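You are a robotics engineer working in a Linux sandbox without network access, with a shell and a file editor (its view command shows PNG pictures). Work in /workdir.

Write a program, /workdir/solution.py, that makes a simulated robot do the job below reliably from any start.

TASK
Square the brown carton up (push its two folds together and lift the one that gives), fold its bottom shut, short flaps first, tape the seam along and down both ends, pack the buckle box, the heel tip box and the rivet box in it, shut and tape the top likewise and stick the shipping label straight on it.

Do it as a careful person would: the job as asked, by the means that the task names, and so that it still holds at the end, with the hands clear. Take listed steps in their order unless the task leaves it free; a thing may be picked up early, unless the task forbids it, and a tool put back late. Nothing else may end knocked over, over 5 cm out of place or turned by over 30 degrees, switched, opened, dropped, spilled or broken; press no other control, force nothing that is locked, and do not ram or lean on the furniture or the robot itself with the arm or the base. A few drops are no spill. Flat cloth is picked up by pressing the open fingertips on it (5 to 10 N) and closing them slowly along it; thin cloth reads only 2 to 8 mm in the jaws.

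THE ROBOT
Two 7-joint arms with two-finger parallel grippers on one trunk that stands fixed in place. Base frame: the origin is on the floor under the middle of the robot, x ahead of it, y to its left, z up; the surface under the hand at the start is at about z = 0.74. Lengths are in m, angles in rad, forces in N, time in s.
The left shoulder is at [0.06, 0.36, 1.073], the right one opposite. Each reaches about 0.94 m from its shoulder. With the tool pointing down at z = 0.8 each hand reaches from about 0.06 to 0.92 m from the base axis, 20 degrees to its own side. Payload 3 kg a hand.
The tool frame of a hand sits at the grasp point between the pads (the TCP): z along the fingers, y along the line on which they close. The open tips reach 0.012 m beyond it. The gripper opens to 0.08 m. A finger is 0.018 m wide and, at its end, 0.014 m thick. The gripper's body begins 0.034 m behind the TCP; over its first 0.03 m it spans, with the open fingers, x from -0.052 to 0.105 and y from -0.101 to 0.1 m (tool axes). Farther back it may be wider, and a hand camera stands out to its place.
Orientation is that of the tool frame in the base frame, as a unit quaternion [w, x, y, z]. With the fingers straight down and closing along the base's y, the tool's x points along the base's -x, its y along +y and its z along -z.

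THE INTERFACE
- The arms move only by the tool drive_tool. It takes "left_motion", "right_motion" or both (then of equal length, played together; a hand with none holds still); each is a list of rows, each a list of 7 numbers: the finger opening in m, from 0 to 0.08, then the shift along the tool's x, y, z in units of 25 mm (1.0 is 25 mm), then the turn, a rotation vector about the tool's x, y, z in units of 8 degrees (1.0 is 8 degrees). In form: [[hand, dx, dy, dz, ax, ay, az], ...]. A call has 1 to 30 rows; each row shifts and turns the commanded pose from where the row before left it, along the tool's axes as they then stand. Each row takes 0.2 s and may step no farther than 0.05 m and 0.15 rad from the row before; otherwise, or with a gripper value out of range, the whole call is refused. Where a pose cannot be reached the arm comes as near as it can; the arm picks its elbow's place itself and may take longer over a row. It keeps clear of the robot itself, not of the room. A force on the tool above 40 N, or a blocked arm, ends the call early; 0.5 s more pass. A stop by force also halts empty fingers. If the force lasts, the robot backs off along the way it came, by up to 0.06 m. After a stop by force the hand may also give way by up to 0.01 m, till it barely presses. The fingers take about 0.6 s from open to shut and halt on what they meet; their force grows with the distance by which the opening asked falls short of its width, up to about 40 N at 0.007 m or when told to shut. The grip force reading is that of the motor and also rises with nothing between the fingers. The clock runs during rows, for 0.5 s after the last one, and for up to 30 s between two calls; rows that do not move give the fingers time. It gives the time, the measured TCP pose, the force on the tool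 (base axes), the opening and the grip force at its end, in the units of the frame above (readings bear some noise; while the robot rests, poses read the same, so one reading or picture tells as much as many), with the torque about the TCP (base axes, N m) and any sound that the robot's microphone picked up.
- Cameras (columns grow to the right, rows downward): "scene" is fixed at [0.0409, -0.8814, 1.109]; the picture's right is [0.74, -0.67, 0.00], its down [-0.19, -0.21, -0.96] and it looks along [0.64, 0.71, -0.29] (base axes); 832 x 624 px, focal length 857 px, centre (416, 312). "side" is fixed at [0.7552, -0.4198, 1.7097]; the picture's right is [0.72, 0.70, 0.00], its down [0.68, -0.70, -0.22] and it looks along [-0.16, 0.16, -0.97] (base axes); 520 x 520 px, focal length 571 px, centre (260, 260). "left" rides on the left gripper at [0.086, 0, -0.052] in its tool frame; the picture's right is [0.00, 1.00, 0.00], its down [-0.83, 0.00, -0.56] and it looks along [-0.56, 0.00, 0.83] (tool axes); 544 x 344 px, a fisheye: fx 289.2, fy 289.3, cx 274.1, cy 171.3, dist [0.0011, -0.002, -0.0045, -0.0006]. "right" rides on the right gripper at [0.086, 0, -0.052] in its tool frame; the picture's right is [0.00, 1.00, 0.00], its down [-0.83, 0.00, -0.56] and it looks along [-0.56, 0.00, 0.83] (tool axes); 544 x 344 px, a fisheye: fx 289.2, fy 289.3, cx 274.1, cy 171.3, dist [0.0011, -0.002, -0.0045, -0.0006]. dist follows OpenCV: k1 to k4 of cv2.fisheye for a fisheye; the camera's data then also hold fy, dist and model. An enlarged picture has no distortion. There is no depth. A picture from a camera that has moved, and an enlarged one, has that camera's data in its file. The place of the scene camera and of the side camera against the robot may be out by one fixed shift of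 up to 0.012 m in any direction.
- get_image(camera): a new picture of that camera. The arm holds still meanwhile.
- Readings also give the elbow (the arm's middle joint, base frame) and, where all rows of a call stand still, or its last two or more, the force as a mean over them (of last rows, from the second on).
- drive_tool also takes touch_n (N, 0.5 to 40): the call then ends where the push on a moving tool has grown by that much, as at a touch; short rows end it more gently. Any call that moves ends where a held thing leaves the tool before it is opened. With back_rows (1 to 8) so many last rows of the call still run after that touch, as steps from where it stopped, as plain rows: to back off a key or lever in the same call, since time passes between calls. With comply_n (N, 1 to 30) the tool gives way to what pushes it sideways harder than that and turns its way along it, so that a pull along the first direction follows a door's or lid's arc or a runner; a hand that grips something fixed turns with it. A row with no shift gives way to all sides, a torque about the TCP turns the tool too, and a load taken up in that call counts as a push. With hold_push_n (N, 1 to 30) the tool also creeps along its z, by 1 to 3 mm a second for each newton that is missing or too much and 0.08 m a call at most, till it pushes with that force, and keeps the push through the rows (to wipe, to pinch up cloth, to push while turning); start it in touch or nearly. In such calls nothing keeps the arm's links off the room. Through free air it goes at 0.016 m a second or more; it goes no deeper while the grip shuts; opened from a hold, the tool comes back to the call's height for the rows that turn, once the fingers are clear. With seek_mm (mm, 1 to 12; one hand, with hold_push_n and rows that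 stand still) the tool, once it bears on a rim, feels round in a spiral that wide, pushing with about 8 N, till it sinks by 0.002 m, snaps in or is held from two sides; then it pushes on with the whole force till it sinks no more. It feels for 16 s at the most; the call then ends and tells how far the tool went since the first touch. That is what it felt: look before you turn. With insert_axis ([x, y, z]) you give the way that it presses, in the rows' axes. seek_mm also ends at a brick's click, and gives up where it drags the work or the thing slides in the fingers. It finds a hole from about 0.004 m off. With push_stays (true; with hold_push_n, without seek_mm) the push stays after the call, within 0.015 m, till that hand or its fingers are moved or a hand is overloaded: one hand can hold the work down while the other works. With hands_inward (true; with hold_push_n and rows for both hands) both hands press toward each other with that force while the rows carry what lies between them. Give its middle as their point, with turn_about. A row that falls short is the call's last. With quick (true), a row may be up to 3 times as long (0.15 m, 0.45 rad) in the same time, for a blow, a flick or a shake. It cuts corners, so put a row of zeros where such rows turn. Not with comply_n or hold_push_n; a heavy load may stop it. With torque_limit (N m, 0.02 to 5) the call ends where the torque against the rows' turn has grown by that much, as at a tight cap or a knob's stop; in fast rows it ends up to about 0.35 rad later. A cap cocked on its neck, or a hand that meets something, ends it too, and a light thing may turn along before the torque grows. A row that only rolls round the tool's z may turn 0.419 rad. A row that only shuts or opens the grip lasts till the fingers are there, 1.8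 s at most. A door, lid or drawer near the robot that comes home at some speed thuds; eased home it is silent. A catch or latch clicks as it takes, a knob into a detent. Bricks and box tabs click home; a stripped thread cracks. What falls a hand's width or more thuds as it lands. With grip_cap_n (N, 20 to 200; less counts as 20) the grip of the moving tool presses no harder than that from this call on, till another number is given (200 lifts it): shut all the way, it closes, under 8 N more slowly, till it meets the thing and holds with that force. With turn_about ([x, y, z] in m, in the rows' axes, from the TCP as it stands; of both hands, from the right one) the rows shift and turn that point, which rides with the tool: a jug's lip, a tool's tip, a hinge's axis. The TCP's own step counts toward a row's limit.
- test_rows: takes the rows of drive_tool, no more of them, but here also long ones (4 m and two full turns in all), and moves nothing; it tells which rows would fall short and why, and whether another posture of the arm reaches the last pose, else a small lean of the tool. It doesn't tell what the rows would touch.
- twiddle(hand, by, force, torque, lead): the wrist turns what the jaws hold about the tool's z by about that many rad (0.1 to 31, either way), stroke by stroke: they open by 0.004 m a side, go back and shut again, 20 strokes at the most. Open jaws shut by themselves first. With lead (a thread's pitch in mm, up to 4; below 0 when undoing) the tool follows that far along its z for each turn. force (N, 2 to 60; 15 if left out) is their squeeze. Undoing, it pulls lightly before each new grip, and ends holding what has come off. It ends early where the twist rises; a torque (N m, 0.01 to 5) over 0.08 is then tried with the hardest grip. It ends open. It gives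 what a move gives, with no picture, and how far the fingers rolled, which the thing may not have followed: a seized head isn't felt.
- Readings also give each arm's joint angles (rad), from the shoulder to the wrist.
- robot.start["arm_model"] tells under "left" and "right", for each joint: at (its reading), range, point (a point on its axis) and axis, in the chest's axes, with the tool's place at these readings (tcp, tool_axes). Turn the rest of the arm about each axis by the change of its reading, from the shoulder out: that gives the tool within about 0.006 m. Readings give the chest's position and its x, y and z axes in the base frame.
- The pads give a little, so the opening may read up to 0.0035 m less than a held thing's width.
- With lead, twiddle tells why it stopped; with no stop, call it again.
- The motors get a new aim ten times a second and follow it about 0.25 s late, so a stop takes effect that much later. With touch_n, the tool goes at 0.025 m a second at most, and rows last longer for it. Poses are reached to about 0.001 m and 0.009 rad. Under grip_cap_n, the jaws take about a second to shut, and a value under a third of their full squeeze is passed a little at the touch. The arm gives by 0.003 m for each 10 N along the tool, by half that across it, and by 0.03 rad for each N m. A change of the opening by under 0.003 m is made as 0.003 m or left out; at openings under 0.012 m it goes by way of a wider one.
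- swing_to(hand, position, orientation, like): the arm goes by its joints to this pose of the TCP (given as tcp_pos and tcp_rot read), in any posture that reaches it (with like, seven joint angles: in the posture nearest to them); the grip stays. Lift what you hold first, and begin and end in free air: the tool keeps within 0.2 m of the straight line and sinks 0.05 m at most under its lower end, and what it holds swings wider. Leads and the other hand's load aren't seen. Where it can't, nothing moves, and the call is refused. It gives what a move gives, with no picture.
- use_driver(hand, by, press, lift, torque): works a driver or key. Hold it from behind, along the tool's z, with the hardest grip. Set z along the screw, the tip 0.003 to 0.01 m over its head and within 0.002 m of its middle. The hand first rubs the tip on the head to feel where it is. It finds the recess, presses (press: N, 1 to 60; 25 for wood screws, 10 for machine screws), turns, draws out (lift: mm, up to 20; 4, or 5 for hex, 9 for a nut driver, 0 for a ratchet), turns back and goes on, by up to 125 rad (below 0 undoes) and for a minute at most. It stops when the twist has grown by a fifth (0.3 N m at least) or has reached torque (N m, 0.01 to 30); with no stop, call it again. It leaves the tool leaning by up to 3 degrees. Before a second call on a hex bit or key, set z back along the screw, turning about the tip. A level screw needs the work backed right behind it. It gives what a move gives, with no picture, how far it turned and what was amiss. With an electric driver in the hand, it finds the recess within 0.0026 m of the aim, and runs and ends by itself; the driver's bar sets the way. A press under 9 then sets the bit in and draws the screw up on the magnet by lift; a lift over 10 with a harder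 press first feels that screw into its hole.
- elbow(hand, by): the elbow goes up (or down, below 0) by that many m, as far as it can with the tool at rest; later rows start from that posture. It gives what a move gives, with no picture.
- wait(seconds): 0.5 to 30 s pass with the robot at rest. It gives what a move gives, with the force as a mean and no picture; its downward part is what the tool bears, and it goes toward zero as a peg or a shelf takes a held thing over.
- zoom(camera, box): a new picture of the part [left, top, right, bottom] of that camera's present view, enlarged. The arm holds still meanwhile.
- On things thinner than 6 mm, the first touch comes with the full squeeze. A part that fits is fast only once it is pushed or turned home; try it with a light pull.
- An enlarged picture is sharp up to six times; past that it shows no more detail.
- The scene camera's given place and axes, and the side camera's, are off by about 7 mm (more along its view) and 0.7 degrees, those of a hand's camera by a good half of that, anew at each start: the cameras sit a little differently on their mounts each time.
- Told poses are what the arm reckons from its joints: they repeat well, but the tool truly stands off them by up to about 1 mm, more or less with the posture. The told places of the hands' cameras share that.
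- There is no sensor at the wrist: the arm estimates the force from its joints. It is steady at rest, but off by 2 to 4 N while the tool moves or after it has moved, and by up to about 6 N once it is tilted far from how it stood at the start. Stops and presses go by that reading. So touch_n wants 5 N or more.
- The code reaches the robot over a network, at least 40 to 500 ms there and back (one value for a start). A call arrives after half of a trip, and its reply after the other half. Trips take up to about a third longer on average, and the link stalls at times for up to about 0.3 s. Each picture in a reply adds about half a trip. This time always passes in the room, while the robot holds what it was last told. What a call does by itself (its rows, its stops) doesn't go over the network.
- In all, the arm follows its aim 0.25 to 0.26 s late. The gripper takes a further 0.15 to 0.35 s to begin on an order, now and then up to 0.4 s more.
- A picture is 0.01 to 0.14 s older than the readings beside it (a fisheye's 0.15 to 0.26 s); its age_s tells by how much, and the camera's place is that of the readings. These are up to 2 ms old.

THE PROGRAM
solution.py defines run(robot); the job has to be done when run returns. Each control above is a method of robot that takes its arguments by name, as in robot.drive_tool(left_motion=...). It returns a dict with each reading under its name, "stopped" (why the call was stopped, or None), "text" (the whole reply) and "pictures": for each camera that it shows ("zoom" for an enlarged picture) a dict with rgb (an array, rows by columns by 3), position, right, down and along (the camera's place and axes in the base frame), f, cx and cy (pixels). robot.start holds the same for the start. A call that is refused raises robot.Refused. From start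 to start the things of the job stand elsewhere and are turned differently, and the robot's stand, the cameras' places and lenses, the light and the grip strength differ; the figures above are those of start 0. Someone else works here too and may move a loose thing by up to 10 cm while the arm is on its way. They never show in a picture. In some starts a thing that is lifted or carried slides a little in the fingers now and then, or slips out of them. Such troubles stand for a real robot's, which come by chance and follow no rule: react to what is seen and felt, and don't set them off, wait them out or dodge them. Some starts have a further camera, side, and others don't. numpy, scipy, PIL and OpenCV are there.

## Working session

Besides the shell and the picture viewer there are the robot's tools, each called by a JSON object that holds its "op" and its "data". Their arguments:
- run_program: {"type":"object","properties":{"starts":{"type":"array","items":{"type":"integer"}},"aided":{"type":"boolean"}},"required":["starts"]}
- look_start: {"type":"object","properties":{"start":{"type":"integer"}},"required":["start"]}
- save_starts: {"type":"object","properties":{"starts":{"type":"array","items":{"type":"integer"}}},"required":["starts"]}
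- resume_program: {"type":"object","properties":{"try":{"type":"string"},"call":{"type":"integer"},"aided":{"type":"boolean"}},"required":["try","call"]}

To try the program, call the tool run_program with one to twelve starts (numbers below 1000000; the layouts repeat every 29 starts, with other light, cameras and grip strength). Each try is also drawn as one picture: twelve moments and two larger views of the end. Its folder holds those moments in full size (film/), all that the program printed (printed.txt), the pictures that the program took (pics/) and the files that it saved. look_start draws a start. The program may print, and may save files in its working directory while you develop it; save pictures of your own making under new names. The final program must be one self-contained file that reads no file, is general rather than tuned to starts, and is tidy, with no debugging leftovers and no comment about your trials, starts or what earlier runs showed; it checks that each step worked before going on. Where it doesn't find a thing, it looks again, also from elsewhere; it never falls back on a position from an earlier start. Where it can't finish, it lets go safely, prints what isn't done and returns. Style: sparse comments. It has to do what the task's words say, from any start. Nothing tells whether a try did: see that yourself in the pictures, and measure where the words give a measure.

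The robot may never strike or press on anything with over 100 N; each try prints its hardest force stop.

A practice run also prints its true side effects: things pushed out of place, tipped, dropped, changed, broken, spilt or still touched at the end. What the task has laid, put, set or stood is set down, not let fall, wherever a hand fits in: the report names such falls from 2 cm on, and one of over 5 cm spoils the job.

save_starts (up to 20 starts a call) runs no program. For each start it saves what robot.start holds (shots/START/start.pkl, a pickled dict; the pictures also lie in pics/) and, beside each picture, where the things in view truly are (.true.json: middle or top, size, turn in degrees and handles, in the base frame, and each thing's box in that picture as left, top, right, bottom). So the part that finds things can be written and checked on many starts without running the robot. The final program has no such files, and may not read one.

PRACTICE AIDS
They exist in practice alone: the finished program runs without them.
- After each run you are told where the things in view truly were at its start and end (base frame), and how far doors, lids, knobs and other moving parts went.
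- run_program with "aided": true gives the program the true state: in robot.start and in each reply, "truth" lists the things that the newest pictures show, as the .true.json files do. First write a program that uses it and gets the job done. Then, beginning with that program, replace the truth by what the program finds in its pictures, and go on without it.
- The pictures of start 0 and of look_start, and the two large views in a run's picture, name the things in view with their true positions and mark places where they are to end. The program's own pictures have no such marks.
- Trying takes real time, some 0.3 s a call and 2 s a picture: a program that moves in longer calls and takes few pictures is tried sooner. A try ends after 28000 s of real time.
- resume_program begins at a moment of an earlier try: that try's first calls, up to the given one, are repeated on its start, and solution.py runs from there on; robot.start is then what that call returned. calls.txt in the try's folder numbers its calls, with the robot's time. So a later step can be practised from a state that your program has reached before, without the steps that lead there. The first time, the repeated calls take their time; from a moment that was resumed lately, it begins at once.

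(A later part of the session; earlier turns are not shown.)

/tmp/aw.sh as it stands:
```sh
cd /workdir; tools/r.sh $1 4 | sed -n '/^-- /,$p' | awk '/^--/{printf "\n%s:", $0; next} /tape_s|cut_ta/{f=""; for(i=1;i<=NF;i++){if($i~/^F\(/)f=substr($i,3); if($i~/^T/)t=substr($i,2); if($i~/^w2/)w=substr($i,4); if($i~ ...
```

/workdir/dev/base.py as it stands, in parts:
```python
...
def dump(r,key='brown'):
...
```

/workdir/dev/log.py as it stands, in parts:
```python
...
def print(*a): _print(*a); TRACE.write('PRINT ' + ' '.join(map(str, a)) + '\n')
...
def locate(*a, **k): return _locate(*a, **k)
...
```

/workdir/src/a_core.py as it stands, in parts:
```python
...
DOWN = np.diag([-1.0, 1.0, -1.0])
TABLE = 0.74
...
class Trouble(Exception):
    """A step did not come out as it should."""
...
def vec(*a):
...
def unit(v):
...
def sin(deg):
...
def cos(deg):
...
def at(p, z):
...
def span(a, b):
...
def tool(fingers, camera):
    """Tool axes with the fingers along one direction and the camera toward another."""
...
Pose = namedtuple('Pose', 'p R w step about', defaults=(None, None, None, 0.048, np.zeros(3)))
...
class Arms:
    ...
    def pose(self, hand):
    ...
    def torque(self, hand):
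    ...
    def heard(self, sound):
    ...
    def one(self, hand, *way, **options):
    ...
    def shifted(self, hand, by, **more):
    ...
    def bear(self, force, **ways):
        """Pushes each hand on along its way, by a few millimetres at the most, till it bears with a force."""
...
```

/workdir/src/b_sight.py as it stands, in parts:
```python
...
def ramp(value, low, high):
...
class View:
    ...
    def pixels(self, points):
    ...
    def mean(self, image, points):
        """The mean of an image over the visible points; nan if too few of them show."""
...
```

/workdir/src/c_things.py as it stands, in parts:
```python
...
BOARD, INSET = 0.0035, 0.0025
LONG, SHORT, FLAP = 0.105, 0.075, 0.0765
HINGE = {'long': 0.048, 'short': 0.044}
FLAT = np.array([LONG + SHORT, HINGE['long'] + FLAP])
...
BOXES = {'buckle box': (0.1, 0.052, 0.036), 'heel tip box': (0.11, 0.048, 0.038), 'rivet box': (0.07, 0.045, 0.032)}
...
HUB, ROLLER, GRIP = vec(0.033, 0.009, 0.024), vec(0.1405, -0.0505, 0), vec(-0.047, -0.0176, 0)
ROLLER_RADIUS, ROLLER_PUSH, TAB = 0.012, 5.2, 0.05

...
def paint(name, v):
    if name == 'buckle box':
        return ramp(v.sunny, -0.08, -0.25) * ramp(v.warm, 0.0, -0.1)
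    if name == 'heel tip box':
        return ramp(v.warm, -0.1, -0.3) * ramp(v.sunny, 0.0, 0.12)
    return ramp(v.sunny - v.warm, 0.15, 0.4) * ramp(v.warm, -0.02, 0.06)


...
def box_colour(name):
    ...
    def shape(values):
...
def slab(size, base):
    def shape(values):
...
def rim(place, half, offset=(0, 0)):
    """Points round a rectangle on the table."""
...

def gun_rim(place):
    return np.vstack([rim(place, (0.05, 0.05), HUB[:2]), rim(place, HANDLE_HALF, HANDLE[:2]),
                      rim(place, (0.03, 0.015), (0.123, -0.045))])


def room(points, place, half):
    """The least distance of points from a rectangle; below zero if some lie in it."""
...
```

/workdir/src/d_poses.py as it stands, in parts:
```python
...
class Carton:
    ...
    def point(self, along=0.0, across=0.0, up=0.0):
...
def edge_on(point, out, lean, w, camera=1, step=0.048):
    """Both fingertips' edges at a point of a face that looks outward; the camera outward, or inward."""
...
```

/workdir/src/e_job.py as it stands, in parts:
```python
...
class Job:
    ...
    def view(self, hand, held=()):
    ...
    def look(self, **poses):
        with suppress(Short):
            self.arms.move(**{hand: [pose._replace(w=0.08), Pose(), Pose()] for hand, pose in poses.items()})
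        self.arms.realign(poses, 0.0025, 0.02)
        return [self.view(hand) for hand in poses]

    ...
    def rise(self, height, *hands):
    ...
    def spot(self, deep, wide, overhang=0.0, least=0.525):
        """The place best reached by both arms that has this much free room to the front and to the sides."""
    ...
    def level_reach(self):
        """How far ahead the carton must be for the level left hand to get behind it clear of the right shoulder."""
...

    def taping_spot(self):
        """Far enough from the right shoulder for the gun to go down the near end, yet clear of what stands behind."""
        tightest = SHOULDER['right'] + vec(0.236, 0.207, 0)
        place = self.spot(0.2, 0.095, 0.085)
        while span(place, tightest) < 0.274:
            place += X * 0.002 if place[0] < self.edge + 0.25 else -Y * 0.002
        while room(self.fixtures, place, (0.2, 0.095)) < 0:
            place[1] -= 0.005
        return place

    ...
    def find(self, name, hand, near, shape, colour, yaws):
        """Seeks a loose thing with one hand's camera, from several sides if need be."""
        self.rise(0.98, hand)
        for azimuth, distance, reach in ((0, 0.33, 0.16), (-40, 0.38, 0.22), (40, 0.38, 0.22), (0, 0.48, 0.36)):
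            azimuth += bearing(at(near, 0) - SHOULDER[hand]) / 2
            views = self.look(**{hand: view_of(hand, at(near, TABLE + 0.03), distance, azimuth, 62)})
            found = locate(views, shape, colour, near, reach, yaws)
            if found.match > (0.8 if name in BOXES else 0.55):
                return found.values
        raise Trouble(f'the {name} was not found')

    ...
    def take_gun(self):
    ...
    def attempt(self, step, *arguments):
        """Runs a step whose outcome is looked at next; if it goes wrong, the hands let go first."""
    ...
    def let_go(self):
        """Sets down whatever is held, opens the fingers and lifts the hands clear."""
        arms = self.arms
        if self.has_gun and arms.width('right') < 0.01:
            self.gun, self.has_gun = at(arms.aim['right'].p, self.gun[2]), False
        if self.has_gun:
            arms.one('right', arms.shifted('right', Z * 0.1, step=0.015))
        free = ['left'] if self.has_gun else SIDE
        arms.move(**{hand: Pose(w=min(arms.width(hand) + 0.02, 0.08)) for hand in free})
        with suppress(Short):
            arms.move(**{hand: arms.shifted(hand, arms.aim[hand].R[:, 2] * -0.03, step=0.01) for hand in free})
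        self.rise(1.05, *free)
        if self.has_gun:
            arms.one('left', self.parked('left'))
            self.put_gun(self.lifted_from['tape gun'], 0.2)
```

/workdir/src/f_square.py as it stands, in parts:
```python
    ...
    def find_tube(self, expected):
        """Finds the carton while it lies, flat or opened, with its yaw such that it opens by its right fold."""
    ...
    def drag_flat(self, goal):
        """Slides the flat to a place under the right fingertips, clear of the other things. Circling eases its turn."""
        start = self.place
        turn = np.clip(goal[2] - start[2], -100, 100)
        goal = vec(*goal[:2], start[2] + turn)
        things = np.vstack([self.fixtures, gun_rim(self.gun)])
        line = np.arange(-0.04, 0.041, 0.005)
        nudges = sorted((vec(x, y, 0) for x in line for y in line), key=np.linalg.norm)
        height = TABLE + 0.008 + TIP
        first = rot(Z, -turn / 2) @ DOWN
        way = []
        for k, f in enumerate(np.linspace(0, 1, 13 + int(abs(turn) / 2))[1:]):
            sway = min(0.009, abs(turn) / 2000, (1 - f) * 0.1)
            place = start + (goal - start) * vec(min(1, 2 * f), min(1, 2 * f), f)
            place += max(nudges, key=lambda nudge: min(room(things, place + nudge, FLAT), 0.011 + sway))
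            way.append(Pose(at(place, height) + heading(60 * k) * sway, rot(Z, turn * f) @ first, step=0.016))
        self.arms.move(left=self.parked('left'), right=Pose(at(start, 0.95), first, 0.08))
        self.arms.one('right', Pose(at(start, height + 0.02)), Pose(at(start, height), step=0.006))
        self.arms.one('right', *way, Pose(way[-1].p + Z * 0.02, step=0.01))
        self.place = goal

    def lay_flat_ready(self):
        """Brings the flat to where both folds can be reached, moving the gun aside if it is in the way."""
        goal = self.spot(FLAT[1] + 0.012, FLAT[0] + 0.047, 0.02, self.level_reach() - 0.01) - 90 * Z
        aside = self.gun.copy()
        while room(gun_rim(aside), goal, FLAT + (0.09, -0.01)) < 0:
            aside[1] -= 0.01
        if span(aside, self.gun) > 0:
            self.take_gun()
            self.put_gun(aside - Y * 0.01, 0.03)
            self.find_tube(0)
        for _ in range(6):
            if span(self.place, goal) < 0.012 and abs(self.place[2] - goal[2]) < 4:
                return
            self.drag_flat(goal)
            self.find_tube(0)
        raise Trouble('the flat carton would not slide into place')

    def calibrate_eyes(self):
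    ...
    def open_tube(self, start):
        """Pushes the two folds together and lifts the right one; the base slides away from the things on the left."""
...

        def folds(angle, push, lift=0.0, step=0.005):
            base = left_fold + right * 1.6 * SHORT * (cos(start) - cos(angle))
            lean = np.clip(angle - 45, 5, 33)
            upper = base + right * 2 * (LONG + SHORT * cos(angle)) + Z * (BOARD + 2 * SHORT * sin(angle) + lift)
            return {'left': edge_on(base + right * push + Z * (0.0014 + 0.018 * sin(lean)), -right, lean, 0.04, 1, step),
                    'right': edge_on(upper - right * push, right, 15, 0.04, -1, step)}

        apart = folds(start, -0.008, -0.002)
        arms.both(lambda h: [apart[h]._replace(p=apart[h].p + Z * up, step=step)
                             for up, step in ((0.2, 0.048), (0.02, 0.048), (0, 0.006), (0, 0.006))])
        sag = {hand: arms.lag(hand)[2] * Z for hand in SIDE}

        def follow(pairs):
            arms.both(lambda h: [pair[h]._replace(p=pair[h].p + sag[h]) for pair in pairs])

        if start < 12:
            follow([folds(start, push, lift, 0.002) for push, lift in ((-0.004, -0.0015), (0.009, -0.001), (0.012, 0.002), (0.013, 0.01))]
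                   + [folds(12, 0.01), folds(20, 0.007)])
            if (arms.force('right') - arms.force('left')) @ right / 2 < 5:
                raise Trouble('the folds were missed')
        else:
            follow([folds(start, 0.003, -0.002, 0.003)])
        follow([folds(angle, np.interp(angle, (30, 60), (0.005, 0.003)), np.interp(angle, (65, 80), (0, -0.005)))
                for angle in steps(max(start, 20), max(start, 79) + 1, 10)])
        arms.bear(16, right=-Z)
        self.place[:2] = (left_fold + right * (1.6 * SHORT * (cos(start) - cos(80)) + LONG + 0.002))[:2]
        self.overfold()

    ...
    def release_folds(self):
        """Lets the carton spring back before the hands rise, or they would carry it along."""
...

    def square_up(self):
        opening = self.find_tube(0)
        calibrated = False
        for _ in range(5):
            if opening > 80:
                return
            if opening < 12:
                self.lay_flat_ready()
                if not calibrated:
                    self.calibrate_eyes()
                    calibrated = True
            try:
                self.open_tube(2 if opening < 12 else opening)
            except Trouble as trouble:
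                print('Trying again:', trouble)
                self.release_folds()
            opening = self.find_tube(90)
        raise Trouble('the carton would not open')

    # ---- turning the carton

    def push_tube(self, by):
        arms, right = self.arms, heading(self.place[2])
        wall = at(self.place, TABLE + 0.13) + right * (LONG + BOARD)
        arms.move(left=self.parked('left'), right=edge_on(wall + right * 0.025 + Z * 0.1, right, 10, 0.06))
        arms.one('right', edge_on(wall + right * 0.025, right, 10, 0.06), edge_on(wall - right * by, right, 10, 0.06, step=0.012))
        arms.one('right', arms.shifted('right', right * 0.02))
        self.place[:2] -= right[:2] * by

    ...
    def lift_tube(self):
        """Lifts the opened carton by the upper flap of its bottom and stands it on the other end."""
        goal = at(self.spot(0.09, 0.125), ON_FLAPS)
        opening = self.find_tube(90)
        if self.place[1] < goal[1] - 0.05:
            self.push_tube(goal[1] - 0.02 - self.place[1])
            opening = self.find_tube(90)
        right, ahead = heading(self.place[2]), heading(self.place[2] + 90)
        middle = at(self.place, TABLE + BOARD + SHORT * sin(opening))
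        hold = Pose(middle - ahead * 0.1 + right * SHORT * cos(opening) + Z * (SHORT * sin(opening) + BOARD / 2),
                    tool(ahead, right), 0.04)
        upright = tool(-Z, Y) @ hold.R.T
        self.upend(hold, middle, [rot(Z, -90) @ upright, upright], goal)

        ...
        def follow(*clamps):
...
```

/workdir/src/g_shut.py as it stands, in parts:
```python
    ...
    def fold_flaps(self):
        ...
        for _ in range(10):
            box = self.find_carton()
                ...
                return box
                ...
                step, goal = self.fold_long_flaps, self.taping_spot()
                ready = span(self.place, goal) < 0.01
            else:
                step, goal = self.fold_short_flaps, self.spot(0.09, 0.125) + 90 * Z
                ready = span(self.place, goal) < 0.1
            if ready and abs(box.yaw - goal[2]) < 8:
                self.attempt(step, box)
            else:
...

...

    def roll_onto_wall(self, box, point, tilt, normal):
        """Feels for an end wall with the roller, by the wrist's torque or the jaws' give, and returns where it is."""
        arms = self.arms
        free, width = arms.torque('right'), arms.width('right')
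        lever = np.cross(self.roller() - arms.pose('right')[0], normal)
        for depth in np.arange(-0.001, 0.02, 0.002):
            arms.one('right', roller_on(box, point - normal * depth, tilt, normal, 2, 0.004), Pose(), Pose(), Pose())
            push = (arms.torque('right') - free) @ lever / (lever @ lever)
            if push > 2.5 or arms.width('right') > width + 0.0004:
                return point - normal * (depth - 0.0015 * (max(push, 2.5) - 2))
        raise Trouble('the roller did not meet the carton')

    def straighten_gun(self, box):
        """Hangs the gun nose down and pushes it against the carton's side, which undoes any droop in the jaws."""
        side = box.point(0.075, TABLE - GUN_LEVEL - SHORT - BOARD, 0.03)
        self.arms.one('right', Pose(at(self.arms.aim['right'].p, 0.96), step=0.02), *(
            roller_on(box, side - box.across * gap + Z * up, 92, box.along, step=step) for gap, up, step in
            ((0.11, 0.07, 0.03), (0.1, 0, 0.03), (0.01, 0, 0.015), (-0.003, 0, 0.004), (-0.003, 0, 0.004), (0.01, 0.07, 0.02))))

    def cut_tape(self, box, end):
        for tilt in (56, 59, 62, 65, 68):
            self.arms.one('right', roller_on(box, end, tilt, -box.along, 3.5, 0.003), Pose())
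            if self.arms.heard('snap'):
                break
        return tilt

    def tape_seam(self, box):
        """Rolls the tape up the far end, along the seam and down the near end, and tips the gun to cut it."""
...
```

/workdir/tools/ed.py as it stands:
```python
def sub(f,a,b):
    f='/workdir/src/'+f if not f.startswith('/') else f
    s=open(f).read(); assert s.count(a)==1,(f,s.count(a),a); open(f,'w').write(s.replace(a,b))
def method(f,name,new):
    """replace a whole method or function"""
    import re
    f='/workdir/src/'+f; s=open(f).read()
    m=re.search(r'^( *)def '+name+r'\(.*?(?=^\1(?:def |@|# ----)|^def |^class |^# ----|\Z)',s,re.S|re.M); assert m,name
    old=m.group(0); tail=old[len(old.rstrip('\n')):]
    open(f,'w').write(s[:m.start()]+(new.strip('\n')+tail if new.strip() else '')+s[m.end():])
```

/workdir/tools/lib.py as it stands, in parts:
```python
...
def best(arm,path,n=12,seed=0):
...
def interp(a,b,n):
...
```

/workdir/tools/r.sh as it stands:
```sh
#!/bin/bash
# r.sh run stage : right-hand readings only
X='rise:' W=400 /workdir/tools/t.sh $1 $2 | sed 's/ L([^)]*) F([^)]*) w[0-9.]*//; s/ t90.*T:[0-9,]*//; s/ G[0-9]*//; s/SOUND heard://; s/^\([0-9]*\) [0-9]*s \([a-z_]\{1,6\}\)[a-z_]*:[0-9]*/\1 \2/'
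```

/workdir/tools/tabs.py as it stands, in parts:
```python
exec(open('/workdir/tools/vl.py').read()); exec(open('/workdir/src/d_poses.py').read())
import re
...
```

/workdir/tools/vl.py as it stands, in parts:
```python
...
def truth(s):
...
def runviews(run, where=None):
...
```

{"op": "resume_program", "data": {"try": "060_start16", "call": 109, "aided": true}}

```text
start 16: the program ran to its end; ended at 458 s after 137 calls; force stops 0; side effects: none; picture: runs/066_start16/film.png
truly, at the start (base frame, m): brown carton middle [0.596, -0.113, 0.742], turned -79.0 degrees; buckle box middle [0.584, 0.247, 0.766], turned -39.0 degrees; brown carton inside top [0.555, -0.121, 0.818], turned -79.0 degrees; heel tip box middle [0.529, 0.178, 0.767], turned -39.0 degrees; rivet box middle [0.476, 0.113, 0.764], turned -39.0 degrees; shipping label middle [0.697, 0.163, 0.815], turned -91.0 degrees; brown carton back wall middle [0.624, -0.26, 0.751], turned to 178.0 degrees (shut 90.0, open 0.0); brown carton back bottom flap middle [0.54, -0.276, 0.751], turned to 0.0 degrees (shut 90.0, open 0.0); order board middle [0.523, 0.187, 0.744], turned -129.0 degrees; brown carton right bottom flap middle [0.549, -0.305, 0.744], turned to -0.0 degrees (shut 90.0, open 0.0); brown carton back top flap middle [0.709, -0.243, 0.751], turned to 0.0 degrees (shut 90.0, open 0.0); brown carton front bottom flap middle [0.511, -0.129, 0.742], turned to 0.0 degrees (shut 90.0, open 0.0); brown carton left wall middle [0.59, -0.083, 0.748], turned to 2.0 degrees (shut 90.0, open 0.0); brown carton left bottom flap middle [0.509, -0.099, 0.748], turned to 0.0 degrees (shut 90.0, open 0.0); brown carton right top flap middle [0.711, -0.274, 0.744],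 turned to -0.0 degrees (shut 90.0, open 0.0); brown carton front top flap middle [0.681, -0.096, 0.742], turned to 0.0 degrees (shut 90.0, open 0.0)
truly, at the end (base frame, m): brown carton middle [0.581, -0.228, 0.864], turned 6.0 degrees; buckle box middle [0.584, 0.247, 0.766], turned -39.0 degrees; brown carton inside top [0.573, -0.151, 0.906], turned 6.0 degrees; heel tip box middle [0.529, 0.178, 0.767], turned -39.0 degrees; rivet box middle [0.476, 0.113, 0.764], turned -39.0 degrees; shipping label middle [0.697, 0.163, 0.815], turned -91.0 degrees; brown carton left bottom flap middle [0.505, -0.159, 0.91], turned to 87.4 degrees (shut 90.0, open 0.0); brown carton back bottom flap middle [0.569, -0.105, 0.935], turned to 52.4 degrees (shut 90.0, open 0.0); brown carton front bottom flap middle [0.578, -0.198, 0.935], turned to 52.4 degrees (shut 90.0, open 0.0); brown carton right bottom flap middle [0.641, -0.144, 0.91], turned to 87.4 degrees (shut 90.0, open 0.0); brown carton left wall middle [0.467, -0.162, 0.864], turned to 89.6 degrees (shut 90.0, open 0.0); brown carton right wall middle [0.679, -0.14, 0.864], turned to 89.6 degrees (shut 90.0, open 0.0); brown carton back wall middle [0.565, -0.075, 0.864], turned to 90.4 degrees (shut 90.0, open 0.0); carton leaflet middle [0.912, -0.218, 0.873], turned -90.0 degrees; brown carton left top flap middle [0.467, -0.162, 0.782], turned to 0.0 degrees (shut 90.0, open 0.0); brown carton right top flap middle [0.679, -0.14, 0.782], turned to -0.0 degrees (shut 90.0, open 0.0)
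truly, parts that move: brown carton back wall turns from 90 (shut) to 0 (open) degrees: 178 at the start, 45.8 to 178 on the way, 90.4 at the end; brown carton back bottom flap turns from 90 (shut) to 0 (open) degrees: 0 at the start, -2.1 to 90.3 on the way, 52.4 at the end; brown carton right bottom flap turns from 90 (shut) to 0 (open) degrees: -0 at the start, -0 to 110.8 on the way, 87.4 at the end; brown carton back top flap turns from 90 (shut) to 0 (open) degrees: 0 at the start, 0 to 1.6 on the way, 1.6 at the end; brown carton front bottom flap turns from 90 (shut) to 0 (open) degrees: 0 at the start, -0.7 to 90.3 on the way, 52.4 at the end; brown carton left wall turns from 90 (shut) to 0 (open) degrees: 2 at the start, 2 to 134.2 on the way, 89.6 at the end; brown carton left bottom flap turns from 90 (shut) to 0 (open) degrees: 0 at the start, 0 to 108 on the way, 87.4 at the end; brown carton right top flap turns from 90 (shut) to 0 (open) degrees: -0 at the start, -0 to -0 on the way, -0 at the end
```

```bash
cd /workdir; bash /tmp/aw.sh 066_start16; python3 tools/tabs.py 066; grep -m1 -o "G[0-9][0-9]" runs/066_start16/trace.txt
```

```text
-- 28 0: -2/0.05w.1[.571] -3/0.03w.1 -2/0.06w.1 -3/0.07w.1 -2/0.07w.1 -2/0.10w.1 -2/0.09w.1 -2/0.11w.1 -2/0.10w.1 -2/0.15w.1 -4/0.34w.1 -5/0.46w.1 -7/0.58w.1* c-9/0.77w.8[.572]! c-8/0.76w.8 c-8/0.77w.8 -2/-.06w.1
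-- 42 0: -2/0.03w.1 -3/0.08w.1 -3/0.07w.1 -4/0.20w.1 -5/0.50w.1 -6/0.60w.1 -7/0.76w.1* c-10/1.06w.1[.573]! -2/0.00w.1
-- 42 4: -2/0.01w.1 -2/0.02w.1 -2/-.03w.1 -2/-.09w.1 -2/-.08w.1 -3/-.01w.1 -4/0.16w.1 -5/0.27w.1 -6/0.50w.1* c-11/0.98w.1! -2/0.01w.1
-- 42 -4: -2/0.04w.1 -2/0.01w.1 -2/0.01w.1 -2/-.02w.1 -2/0.00w.1 -2/0.01w.1 -3/0.10w.1 -4/0.27w.1 -6/0.39w.1 -6/0.53w.1* c-9/0.82w.1! -3/0.01w.1
-- 42 0: -3/0.05w.1 -3/0.00w.1 -3/0.02w.1 -3/0.02w.1 -3/-.02w.1 -3/0.00w.1 -3/0.02w.1 -3/0.06w.1 -3/0.04w.1 -3/0.09w.1 -4/0.23w.1 -5/0.35w.1 -7/0.54w.1* c-5/0.34w.1 -1/0.10w.1
-- 28 4: -3/0.04w.1 -3/-.01w.1 -3/-.06w.1 -3/-.11w.1 -3/-.13w.1 -3/-.14w.1 -3/-.05w.1 -3/0.00w.1 -3/-.02w.1 -4/0.16w.1 -6/0.30w.1 -6/0.43w.1* c-10/0.63w.1! c-9/0.62w.1 c-9/0.61w.1 -2/-.03w.1
-- 42 0: -4/-.02w.1 -4/-.11w.1 -4/-.06w.1 -3/-.04w.1 -3/-.09w.1 -4/0.10w.1 -5/0.32w.1 -6/0.46w.1 -7/0.69w.1 -8/0.76w.1 -10/0.88w.1 -10/0.95w.1 -10/0.98w.1 -11/0.99w.1 -11/1.07w.4 -11/1.08w.4 -11/1.11w.4 -10/1.12w.4 -11/1.12w.4 -11/1.11w.8 -10/1.04w.8 -2/0.00w.1 -2/0.05w.1 /0.05w.1[.581] -2/-.06w.1
0 066_start16 False  | 10 10 10 8 | 1 2 2 1
G44
```

```bash
cd /workdir
sed -n 1,60p dev/kin.py; cat tools/lib.py | head -60; python3 - <<'E'
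exec(open('/workdir/tools/vl.py').read())
import pickle
for s in range(29):
    T=truth(s)
    g=lambda n: ' '.join('%.2f'%x for x in T[n]['centre'][:2])+' y%4.0f'%T[n]['yaw'] if n in T else '      -       '
    print(s,'sheet',g('carton leaflet'),'gun',g('red tape gun'),'tray',g('order board'),'feed',g('label feeder'), T.get('carton leaflet',{}).get('size') if s<2 else '')
E
```

```text
class Arm:
    def __init__(s,model,chest=A(0,0,1.073)):
        s.at=A(*model['at']); s.lim=np.array(model['range']); s.pt=np.array(model['point'])+chest; s.ax=np.array([unit(a) for a in model['axis']])
        s.tcp=A(*model['tcp'])+chest; u,_,v=np.linalg.svd(np.array(model['tool_axes']).T); s.R=u@v
        s.K=[np.array([[0,-a[2],a[1]],[a[2],0,-a[0]],[-a[1],a[0],0]]) for a in s.ax]; s.KK=[k@k for k in s.K]
    def fk(s,q):
        R=np.eye(3); t=np.zeros(3); P=[];X=[]
        for i in range(7):
            P.append(R@s.pt[i]+t); X.append(R@s.ax[i]); d=q[i]-s.at[i]
            Q=np.eye(3)+np.sin(d)*s.K[i]+(1-np.cos(d))*s.KK[i]
            t=t+R@(s.pt[i]-Q@s.pt[i]); R=R@Q
        return R@s.tcp+t,R@s.R,np.array(P),np.array(X)
    def ik(s,p,R,q,iters=60,margin=0.05,pull=0.0):
        q=np.array(q,float); mid=s.lim.mean(1)
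        for _ in range(iters):
            a,Q,P,X=s.fk(q); e=np.r_[p-a,0.3*Rot.from_matrix(R@Q.T).as_rotvec()]
            if np.linalg.norm(e)<3e-4 and not pull: break
            J=np.vstack([np.cross(X,a-P).T,0.3*X.T]); Ji=J.T@np.linalg.inv(J@J.T+4e-4*np.eye(6))
            d=Ji@e
            if pull:
                u=(q-mid)/(0.5*(s.lim[:,1]-s.lim[:,0])); d+=(np.eye(7)-Ji@J)@(-pull*u**5)
            d*=min(1,0.3/max(np.abs(d).max(),1e-9))
            q=np.clip(q+d,s.lim[:,0]+margin,s.lim[:,1]-margin)
        return q,np.linalg.norm(e)
import json,glob,sys,os
from PIL import Image
exec(open('/workdir/dev/base.py').read()); exec(open('/workdir/dev/cam.py').read())
sys.path.insert(0,'/workdir/tools')
from mont import mont
def loadpic(f):
    f=f.replace('.png','').replace('.json',''); c=json.load(open(f+'.json'))
    c={k:(np.array(v) if isinstance(v,list) else v) for k,v in c.items()}
    c['rgb']=np.array(Image.open(f+'.png').convert('RGB')); return c
def start(s): return pickle.load(open(f'/workdir/shots/{s}/start.pkl','rb'))
def truth(s):
    T={}
    for f in glob.glob(f'/workdir/shots/{s}/pics/*.true.json'):
        for t in json.load(open(f))['things']: T[t['name']]=t
    return T
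def lastrun(k=-1): return sorted(glob.glob('/workdir/runs/*'),key=lambda f:int(os.path.basename(f).split('_')[0]))[k]
exec(open('/workdir/dev/kin.py').read())
def margin(arm,q): return np.minimum(q-arm.lim[:,0],arm.lim[:,1]-q)
def follow(arm,path,q,pull=0.02):
    out=[]
    for p,R in path:
        q,e=arm.ik(p,R,q,iters=12,pull=pull,margin=0.02); out.append((q,e))
    return out
def best(arm,path,n=12,seed=0):
    rng=np.random.default_rng(seed); res=[]
    for k in range(n):
        q=arm.at if k==0 else rng.uniform(arm.lim[:,0]*0.7,arm.lim[:,1]*0.7)
        q,e=arm.ik(*path[0],q,iters=80,pull=0.05)
        if e>3e-3: continue
        o=follow(arm,path,q); res.append((max(e for q,e in o),min(margin(arm,q).min() for q,e in o),o[0][0],o[-1][0],min(arm.fk(q)[2][3][2] for q,e in o)))
    return sorted(res,key=lambda r:(r[0]>2e-3,-r[1]))
def interp(a,b,n):
    rv=Rot.from_matrix(a[1].T@b[1]).as_rotvec()
    return [(a[0]+(b[0]-a[0])*k/n,a[1]@Rot.from_rotvec(rv*k/n).as_matrix()) for k in range(1,n+1)]
0 sheet       -        gun       -        tray 0.52 0.04 y  11 feed       -        None
1 sheet       -        gun       -        tray 0.50 0.06 y  53 feed 0.72 0.03 y -88 None
2 sheet       -        gun       -        tray 0.53 0.01 y 116 feed 0.77 -0.06 y -76 
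3 sheet       -        gun       -        tray 0.55 0.05 y-125 feed       -        
4 sheet       -        gun       -        tray 0.45 0.14 y -63 feed 0.67 0.06 y -84 
5 sheet       -        gun       -        tray 0.58 0.21 y  98 feed 0.77 0.11 y-101 
6 sheet       -        gun       -        tray 0.55 0.14 y  33 feed 0.78 0.02 y -97 
7 sheet       -        gun       -        tray 0.53 0.28 y 180 feed       -        
8 sheet       -        gun       -        tray 0.47 0.02 y -73 feed 0.68 -0.06 y -92 
9 sheet       -        gun       -        tray 0.64 0.19 y 131 feed       -        
10 sheet       -        gun       -        tray 0.51 0.06 y 100 feed 0.72 -0.01 y -90 
11 sheet       -        gun       -        tray 0.62 0.13 y 157 feed       -        
12 sheet       -        gun       -        tray 0.56 0.10 y -67 feed 0.79 0.01 y -91 
13 sheet       -        gun 0.55 -0.61 y   4 tray 0.47 0.02 y-106 feed       -        
14 sheet       -        gun       -        tray 0.57 0.20 y   4 feed       -        
15 sheet       -        gun       -        tray       -        feed       -        
16 sheet       -        gun       -        tray 0.52 0.19 y-129 feed       -        
17 sheet       -        gun       -        tray 0.61 0.17 y-102 feed 0.81 0.08 y -87 
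18 sheet       -        gun       -        tray 0.51 0.12 y  71 feed 0.73 0.06 y -94 
19 sheet       -        gun       -        tray 0.63 0.14 y  73 feed       -        
20 sheet       -        gun       -        tray 0.54 0.07 y 140 feed       -        
21 sheet       -        gun       -        tray 0.60 -0.03 y -98 feed 0.82 -0.06 y-105 
22 sheet       -        gun       -        tray 0.62 0.06 y 102 feed 0.85 0.06 y -80 
23 sheet       -        gun 0.56 -0.65 y  14 tray 0.50 -0.02 y-158 feed 0.72 -0.01 y -89 
24 sheet       -        gun       -        tray 0.62 0.10 y  79 feed       -        
25 sheet       -        gun 0.60 -0.54 y -18 tray 0.54 0.11 y   7 feed 0.76 0.09 y -77 
26 sheet       -        gun       -        tray 0.59 0.03 y  42 feed       -        
27 sheet       -        gun       -        tray 0.61 0.03 y 109 feed 0.82 0.02 y-115 
28 sheet       -        gun       -        tray 0.55 0.16 y 129 feed       -        
```

```bash
cd /workdir; ls runs | tr '\n' ' '; python3 - <<'E'
import pickle,glob,numpy as np
rows={}
for f in sorted(glob.glob('/workdir/runs/*/log.pkl')):
    s=int(f.split('start')[1].split('/')[0].split('_')[0])%29
    try: L=pickle.load(open(f,'rb'))
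    except Exception as e: continue
    for e in L[:8]:
        if not isinstance(e,dict) or 'truth' not in e: continue
        T=e['truth']; T={t['name']:t for t in T} if isinstance(T,list) else T
        for n in ('carton leaflet','label feeder','order board','red tape gun'):
            if n in T: rows.setdefault(s,{}).setdefault(n,T[n])
    import os
    g=f.replace('log.pkl','state_01.pkl')
    if os.path.exists(g):
        try: rows.setdefault(s,{})['edge']=pickle.load(open(g,'rb'))[2]['edge']
        except Exception: pass
pickle.dump(rows,open('/workdir/v/layouts.pkl','wb'))
for s in sorted(rows):
    T=rows[s]
    g=lambda n: ' '.join('%.2f'%x for x in T[n]['centre'][:2])+' y%4.0f'%T[n]['yaw'] if n in T else '      -       '
    print(s,'edge %.2f'%T.get('edge',0),'sheet',g('carton leaflet'),'gun',g('red tape gun'),'tray',g('order board'),'feed',g('label feeder'))
E
```

```text
003_start0 004_start0 005_start0 006_start0 007_start0 008_start0 009_start0 010_start0 011_start0 012_start0 013_start0 014_start0 015_start0 016_start0 017_start0 018_start0 019_start0 020_start0 021_start0 022_start0 023_start0 024_start0 025_start0 026_start0 027_start0 028_start0 029_start0 030_start0 031_start0 032_start0 033_start0 034_start0 035_start0 036_start0 037_start0 038_start0 039_start0 040_start0 041_start0 042_start0 043_start0 044_start0 045_start1 045_start13 045_start15 045_start2 045_start21 045_start23 045_start24 045_start26 045_start27 045_start4 045_start7 045_start8 046_start21 046_start7 047_start7 048_start7 049_start7 050_start7 051_start7 052_start7 053_start7 054_start7 055_start7 056_start7 057_start13 057_start15 057_start16 057_start21 057_start24 057_start4 058_start13 058_start15 058_start16 058_start21 058_start24 058_start4 059_start0 060_start0 060_start1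 060_start16 060_start2 060_start21 060_start24 060_start3 060_start5 061_start5 062_start5 063_start5 064_start5 065_start5 066_start16 0 edge 0.34 sheet       -        gun       -        tray 0.52 0.04 y  11 feed       -       
1 edge 0.34 sheet       -        gun 0.53 -0.58 y  -2 tray 0.50 0.06 y  53 feed 0.72 0.03 y -88
2 edge 0.39 sheet       -        gun 0.58 -0.70 y   7 tray 0.53 0.01 y 116 feed       -       
3 edge 0.40 sheet       -        gun 0.57 -0.62 y   4 tray 0.55 0.05 y-125 feed 0.77 -0.01 y-101
4 edge 0.30 sheet       -        gun 0.52 -0.51 y -11 tray 0.45 0.14 y -63 feed 0.67 0.06 y -84
5 edge 0.39 sheet 0.95 -0.26 y -96 gun 0.60 -0.51 y  12 tray 0.58 0.21 y  98 feed 0.77 0.11 y-101
7 edge 0.34 sheet 0.90 -0.23 y -94 gun 0.53 -0.50 y  -4 tray 0.53 0.28 y 180 feed 0.74 0.15 y -83
13 edge 0.34 sheet       -        gun 0.55 -0.61 y   4 tray 0.47 0.02 y-106 feed 0.71 -0.03 y -96
15 edge 0.35 sheet       -        gun 0.53 -0.56 y  10 tray 0.45 0.15 y 101 feed 0.75 0.11 y-102
16 edge 0.34 sheet 0.91 -0.22 y -90 gun 0.55 -0.46 y  -5 tray 0.52 0.19 y-129 feed 0.73 0.16 y -91
21 edge 0.44 sheet       -        gun       -        tray 0.60 -0.03 y -98 feed       -       
24 edge 0.45 sheet       -        gun 0.65 -0.67 y  -9 tray 0.62 0.10 y  79 feed 0.81 -0.03 y-112
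```

```bash
cd /workdir; python3 - <<'E'
exec(open('/workdir/tools/ed.py').read())
# taping
sub('c_things.py',"ROLLER_RADIUS, ROLLER_PUSH, TAB = 0.012, 5.2, 0.05","ROLLER_RADIUS, TAB = 0.012, 0.047")
method('d_poses.py','roller_on','''
def gun_axes(box, tilt):
    nose = box.along * cos(tilt) - Z * sin(tilt)
    return np.column_stack([nose, np.cross(nose, box.across), -box.across])


def gun_give(box, tilt, normal):
    """How far the roller gives way for each newton, as wrist and jaws yield most across the handle."""
    arm = unit(gun_axes(box, tilt) @ (ROLLER - GRIP))
    return 0.00185 * normal - 0.0015 * arm * (arm @ normal)


def roller_on(box, point, tilt, normal=Z, force=0.0, step=0.005):
    """The gun with its handle tilted up from the seam and its roller pushed on a point."""
    axes = gun_axes(box, tilt)
    roller = point + normal * ROLLER_RADIUS - gun_give(box, tilt, normal) * force
    return Pose(roller - axes @ (ROLLER - GRIP), axes @ DOWN, None, step, DOWN @ (ROLLER - GRIP))
''')
method('e_job.py','taping_spot','''
    def taping_spot(self):
        """Far enough from the right shoulder, or turned enough, for the gun to go down the near end."""
        place = vec(max(np.clip(self.edge + 0.25, 0.567, 0.58), self.edge + 0.115), -0.17, 11)
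        while room(self.fixtures, place, (0.2, 0.095)) < 0:
            place += vec(0, -0.005, -0.4 * (place[2] > 0))
        return place
''')
sub('g_shut.py',"""                ready = span(self.place, goal) < 0.01
""","""                ready = span(self.place, goal) < 0.008 and abs(box.yaw - goal[2]) < 3
""")
sub('g_shut.py',"""                ready = span(self.place, goal) < 0.1
            if ready and abs(box.yaw - goal[2]) < 8:
""","""                ready = span(self.place, goal) < 0.1 and abs(box.yaw - goal[2]) < 8
            if ready:
""")
method('g_shut.py','roll_onto_wall','''
    def roll_onto_wall(self, box, point, tilt, normal):
        """Feels for an end wall with the roller, by force and torque or the jaws' give, and returns where it is."""
        arms = self.arms

        def load():
            return np.concatenate([arms.force('right'), arms.torque('right') / 0.06])

        free, width = load(), arms.width('right')
        newton = np.concatenate([normal, np.cross(self.roller() - arms.pose('right')[0], normal) / 0.06])
        for depth in np.arange(-0.002, 0.022, 0.0015):
            arms.one('right', roller_on(box, point - normal * depth, tilt, normal, step=0.002), Pose(), Pose(), Pose())
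            push = (load() - free) @ newton / (newton @ newton)
            if push > 3 or arms.width('right') > width + 0.0004:
                return point - normal * (depth - max(push, 3) * gun_give(box, tilt, normal) @ normal)
        raise Trouble('the roller did not meet the carton')
''')
method('g_shut.py','cut_tape','''
    def cut_tape(self, box, end):
        self.arms.one('right', roller_on(box, end, 45, -box.along, 2, 0.012))
        for force in np.arange(4, 11, 1.5):
            self.arms.one('right', roller_on(box, end, 58, -box.along, force, 0.004), Pose())
            if self.arms.heard('snap'):
                return
''')
method('g_shut.py','tape_seam','''
    def tape_far_end(self, box):
        """Rolls the tape up the far end and onto the seam, and returns where that corner was felt."""
        arms, along = self.arms, box.along
        far = box.point(LONG + BOARD, 0, HINGE['long'] + BOARD / 2)
        clear = far + along * 0.008 - Z * TAB
        arms.one('right', *(roller_on(box, point, 92, along, step=step) for point, step in (
            (clear + along * 0.008 + Z * 0.09, 0.03), (clear + along * 0.008, 0.03), (clear, 0.004))), Pose(), Pose(), Pose())
        sag = clear + along * ROLLER_RADIUS - self.roller()
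        far = self.roll_onto_wall(box, far + sag - Z * TAB, 92, along) + Z * TAB
        arms.one('right', roller_on(box, far - Z * TAB, 92, along, 5.8, 0.002),
                 *(roller_on(box, far, 92, along * cos(a) + Z * sin(a), force) for a, force in ((0, 5.8), (30, 5.5), (60, 6), (90, 9))),
                 roller_on(box, far - along * 0.02, 96, Z, 10))
        return at(far, (self.roller() + sag)[2] - ROLLER_RADIUS)

    def tape_near_end(self, box, near):
        """Rolls the tape down the near end with the handle almost level, where the jaws bear the push best."""
        arms, along = self.arms, box.along
        first = near - Z * 0.006
        arms.one('right', roller_on(box, near, 42, Z, 6.5), roller_on(box, near, 42, unit(Z - along), 1),
                 roller_on(box, near - along * 0.003, 42, -along), roller_on(box, first - along * 0.006, 8, -along, step=0.012),
                 roller_on(box, first - along * 0.004, 8, -along), Pose(), Pose(), Pose())
        first = self.roll_onto_wall(box, first, 8, -along)
        end = at(first, near[2] - TAB)
        arms.one('right', roller_on(box, first, 8, -along, 7, 0.002), roller_on(box, end + Z * 0.003, 8, -along, 10, 0.004))
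        return end

    def tape_seam(self, box):
        """Tapes from the far end to the near one; the left hand makes way for the roller and then holds again."""
        arms, along, across = self.arms, box.along, box.across
        self.straighten_gun(box)
        far = self.tape_far_end(box)
        near = far - along * 2 * (LONG + BOARD)
        arms.one('right', roller_on(box, far - along * 0.065, 100, Z, 8))
        arms.one('left', arms.shifted('left', Z * 0.03, step=0.01), arms.shifted('left', Z * 0.08 + across * 0.2))
        arms.one('right', roller_on(box, near + along * 0.09, 75, Z, 8), roller_on(box, near + along * 0.022, 42, Z, 6.5))
        press = Pose(box.point(0.01, 0.045, HINGE['long'] + 0.015), tool(-Z * cos(20) - across * sin(20), -along), 0.0)
        arms.one('left', press._replace(p=press.p + Z * 0.05 + across * 0.12), Pose(press.p + Z * 0.015), press._replace(step=0.004))
        arms.bear(20, left=-Z)
        end = self.tape_near_end(box, near)
        self.flaps = (90, 90)
        self.cut_tape(box, end)
        arms.one('right', roller_on(box, end - along * 0.022, 58, -along, step=0.008),
                 roller_on(box, end - along * 0.022 + Z * 0.015 - across * 0.15, 58, -along, step=0.02))
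        arms.one('left', arms.shifted('left', Z * 0.03, step=0.01), arms.shifted('left', Z * 0.11 + across * 0.12))
        arms.one('right', roller_on(box, far - along * 0.16 + Z * 0.02 - across * 0.25, 62, step=0.025))
''')
sub('g_shut.py',"""        self.take_gun()
        self.arms.bear(12, left=-Z)""","""        self.take_gun()
        self.arms.bear(16, left=-Z)""")
# squaring
sub('f_square.py',"""            return {'left': edge_on(base + right * push + Z * (0.0014 + 0.018 * sin(lean)), -right, lean, 0.04, 1, step),""",
"""            lower = base + Z * (np.interp(angle, (12, 25, 50, 65), (0.0014, 0.0028, 0.003, 0.005)) + 0.018 * sin(lean))
            return {'left': edge_on(lower + right * push, -right, lean, 0.04, 1, step),""")
sub('f_square.py',"apart = folds(start, -0.008, -0.002)","apart = folds(start, -0.008, -0.002 if start < 12 else 0)")
sub('f_square.py',"follow([folds(start, 0.003, -0.002, 0.003)])","follow([folds(start, 0.005, 0, 0.002)])")
sub('f_square.py',"Pose(at(start, height + 0.02)), Pose(at(start, height), step=0.006))","Pose(at(start, height + 0.035)), Pose(at(start, height + 0.01), step=0.008), Pose(at(start, height), step=0.002))")
sub('f_square.py',"            self.drag_flat(goal)\n","            self.attempt(self.drag_flat, goal)\n")
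sub('f_square.py',"""        goal = self.spot(FLAT[1] + 0.012, FLAT[0] + 0.047, 0.02, self.level_reach() - 0.01) - 90 * Z
""","")
sub('f_square.py',"def lay_flat_ready(self):","def lay_flat_ready(self, goal):")
method('f_square.py','square_up','''
    def square_up(self):
        goal = self.spot(FLAT[1] + 0.012, FLAT[0] + 0.047, 0.02, self.level_reach() - 0.01) - 90 * Z
        opening = self.find_tube(0)
        calibrated = False
        for _ in range(8):
            if opening > 80:
                return
            if opening < 12:
                self.lay_flat_ready(goal)
                if not calibrated:
                    self.calibrate_eyes()
                    calibrated = True
            elif self.place[1] < goal[1] - 0.04:
                self.attempt(self.push_tube, goal[1] - self.place[1], opening)
                opening = self.find_tube(opening)
                continue
            try:
                self.open_tube(2 if opening < 12 else opening)
            except Trouble as trouble:
                print('Trying again:', trouble)
                self.release_folds()
            opening = self.find_tube(90)
        raise Trouble('the carton would not open')
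''')
sub('f_square.py',"def push_tube(self, by):","def push_tube(self, by, opening):")
sub('f_square.py',"wall = at(self.place, TABLE + 0.13) + right * (LONG + BOARD)","wall = at(self.place, TABLE + 2 * SHORT * sin(opening) - 0.015) + right * (LONG + BOARD + SHORT * abs(cos(opening)))")
sub('f_square.py',"self.push_tube(goal[1] - 0.02 - self.place[1])","self.push_tube(goal[1] - 0.02 - self.place[1], opening)")
sub('e_job.py',"""        self.rise(1.05, *free)
""","""        with suppress(Short):
            self.rise(1.05, *free)
""")
# boxes
sub('c_things.py',"ramp(v.warm, -0.02, 0.06)","ramp(v.warm, -0.1, -0.03)")
sub('c_things.py','''def gun_rim(place):''','''def shows_box(view, name, solid, place):
    """Whether the top of a box that was fitted has its colour, round a label that has not."""
    frame, label = (view.mean(paint(name, view), np.insert(rim(place, np.array(BOXES[name]) / 2 - inset), 2, solid[:, 2].max(), 1))
                    for inset in (0.0025, 0.014))
    return frame - label > 0.35


def gun_rim(place):''')
sub('e_job.py',"if found.match > (0.8 if name in BOXES else 0.55):","if found.match > 0.55 and (name not in BOXES or shows_box(views[0], name, shape(found.values)[0], found.values)):")
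E
cat > /tmp/a.py <<'E'
exec(open('/workdir/tools/vl.py').read())
out=[]
for run in sorted(glob.glob('/workdir/runs/060_*'))+sorted(glob.glob('/workdir/runs/058_*')):
    r=os.path.basename(run); n=0
    for e,v in runviews(r,('find:',)):
        T=e['truth']
        if 'rivet box' not in T or e['n']<150 or n>5: continue
        for name in BOXES:
            if name not in T: continue
            c=np.array(T[name]['centre'])
            if abs(c[2]-0.748-BOXES[name][2]/2)>0.004: continue
            if np.linalg.norm(v.pixels(c[None])[0]-v.middle)>170: continue
            sh=slab(BOXES[name],0.748)
            f=locate([v],sh,box_colour(name),vec(*(c[:2]+(0.05,-0.04)),0),0.16,range(0,180,10)); n+=1/3
            ok=f.match>0.55 and shows_box(v,name,sh(f.values)[0],f.values); right=span(f.values,c)<0.008
            out.append((ok,right))
            if not(ok and right): print(r,e['n'],name,ok,'%.3f %.2f'%(span(f.values,c),f.match))
print(len(out))
E
python3 /tmp/a.py; ./build.sh 5 060_start5 3
```

```text
060_start2 206 heel tip box False 0.017 0.52
060_start2 230 heel tip box False 0.004 0.53
060_start3 293 buckle box False 0.027 0.53
060_start3 293 heel tip box False 0.004 0.48
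060_start3 293 rivet box False 0.020 0.38
058_start15 201 rivet box False 0.004 0.56
80
resume 060_start5 call 69
```

{"op": "resume_program", "data": {"try": "060_start5", "call": 69, "aided": true}}

```text
start 5: the program ran to its end; ended at 515 s after 157 calls; force stops 0; side effects: none; picture: runs/067_start5/film.png
truly, at the start (base frame, m): brown carton middle [0.56, -0.158, 0.742], turned -97.0 degrees; buckle box middle [0.579, 0.123, 0.766], turned -172.0 degrees; brown carton inside top [0.518, -0.153, 0.818], turned -97.0 degrees; heel tip box middle [0.567, 0.21, 0.767], turned -172.0 degrees; rivet box middle [0.556, 0.294, 0.764], turned -172.0 degrees; shipping label middle [0.728, 0.115, 0.815], turned -101.0 degrees; brown carton back top flap middle [0.627, -0.317, 0.751], turned to 0.0 degrees (shut 90.0, open 0.0); brown carton back wall middle [0.542, -0.306, 0.751], turned to 178.0 degrees (shut 90.0, open 0.0); brown carton front top flap middle [0.646, -0.168, 0.742], turned to 0.0 degrees (shut 90.0, open 0.0); brown carton left top flap middle [0.646, -0.138, 0.748], turned to 0.0 degrees (shut 90.0, open 0.0); brown carton left wall middle [0.564, -0.128, 0.748], turned to 2.0 degrees (shut 90.0, open 0.0); brown carton back bottom flap middle [0.456, -0.296, 0.751], turned to 0.0 degrees (shut 90.0, open 0.0); order board middle [0.577, 0.209, 0.744], turned 98.0 degrees; brown carton front bottom flap middle [0.474, -0.147, 0.742], turned to 0.0 degrees (shut 90.0, open 0.0); brown carton left bottom flap middle [0.482, -0.118, 0.748], turned to 0.0 degrees (shut 90.0, open 0.0); label feeder middle [0.765, 0.108, 0.777], turned -101.0 degrees
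truly, at the end (base frame, m): brown carton middle [0.543, -0.245, 0.848], turned 103.0 degrees; buckle box middle [0.579, 0.123, 0.766], turned -172.0 degrees; brown carton inside top [0.566, -0.161, 0.849], turned 103.0 degrees; heel tip box middle [0.567, 0.21, 0.767], turned -172.0 degrees; rivet box middle [0.556, 0.294, 0.764], turned -172.0 degrees; shipping label middle [0.728, 0.115, 0.815], turned -101.0 degrees; brown carton left top flap middle [0.445, -0.19, 0.955], turned to -0.0 degrees (shut 90.0, open 0.0); brown carton left wall middle [0.525, -0.171, 0.955], turned to 89.6 degrees (shut 90.0, open 0.0); brown carton front top flap middle [0.458, -0.265, 0.848], turned to 0.4 degrees (shut 90.0, open 0.0); brown carton left bottom flap middle [0.568, -0.161, 0.917], turned to 90.0 degrees (shut 90.0, open 0.0); brown carton back wall middle [0.507, -0.095, 0.849], turned to 90.4 degrees (shut 90.0, open 0.0); brown carton back top flap middle [0.424, -0.116, 0.849], turned to 1.3 degrees (shut 90.0, open 0.0); brown carton front bottom flap middle [0.581, -0.197, 0.849], turned to 90.1 degrees (shut 90.0, open 0.0); brown carton back bottom flap middle [0.563, -0.122, 0.848], turned to 90.3 degrees (shut 90.0, open 0.0); brown carton right top flap middle [0.445, -0.189, 0.742], turned to 0.0 degrees (shut 90.0, open 0.0); brown carton right wall middle [0.525, -0.169, 0.742], turned to 89.6 degrees (shut 90.0, open 0.0)
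truly, parts that move: brown carton back top flap turns from 90 (shut) to 0 (open) degrees: 0 at the start, 0 to 1.7 on the way, 1.3 at the end; brown carton back wall turns from 90 (shut) to 0 (open) degrees: 178 at the start, 45.5 to 178 on the way, 90.4 at the end; brown carton front top flap turns from 90 (shut) to 0 (open) degrees: 0 at the start, 0 to 1.3 on the way, 0.4 at the end; brown carton left top flap turns from 90 (shut) to 0 (open) degrees: 0 at the start, 0 to 0 on the way, -0 at the end; brown carton left wall turns from 90 (shut) to 0 (open) degrees: 2 at the start, 2 to 134.5 on the way, 89.6 at the end; brown carton back bottom flap turns from 90 (shut) to 0 (open) degrees: 0 at the start, -1.9 to 90.3 on the way, 90.3 at the end; brown carton front bottom flap turns from 90 (shut) to 0 (open) degrees: 0 at the start, -0.6 to 90.2 on the way, 90.1 at the end; brown carton left bottom flap turns from 90 (shut) to 0 (open) degrees: 0 at the start, 0 to 109.5 on the way, 90 at the end
Trying again: an arm fell short
Trying again: an arm fell short
Trying again: an arm fell short
Trying again: an arm fell short
Trying again: an arm fell short
Trying again: an arm fell short
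Trying again: an arm fell short
FAILED 5 turn_over: Trouble('the carton could not be turned over') at turn_over:1148
```

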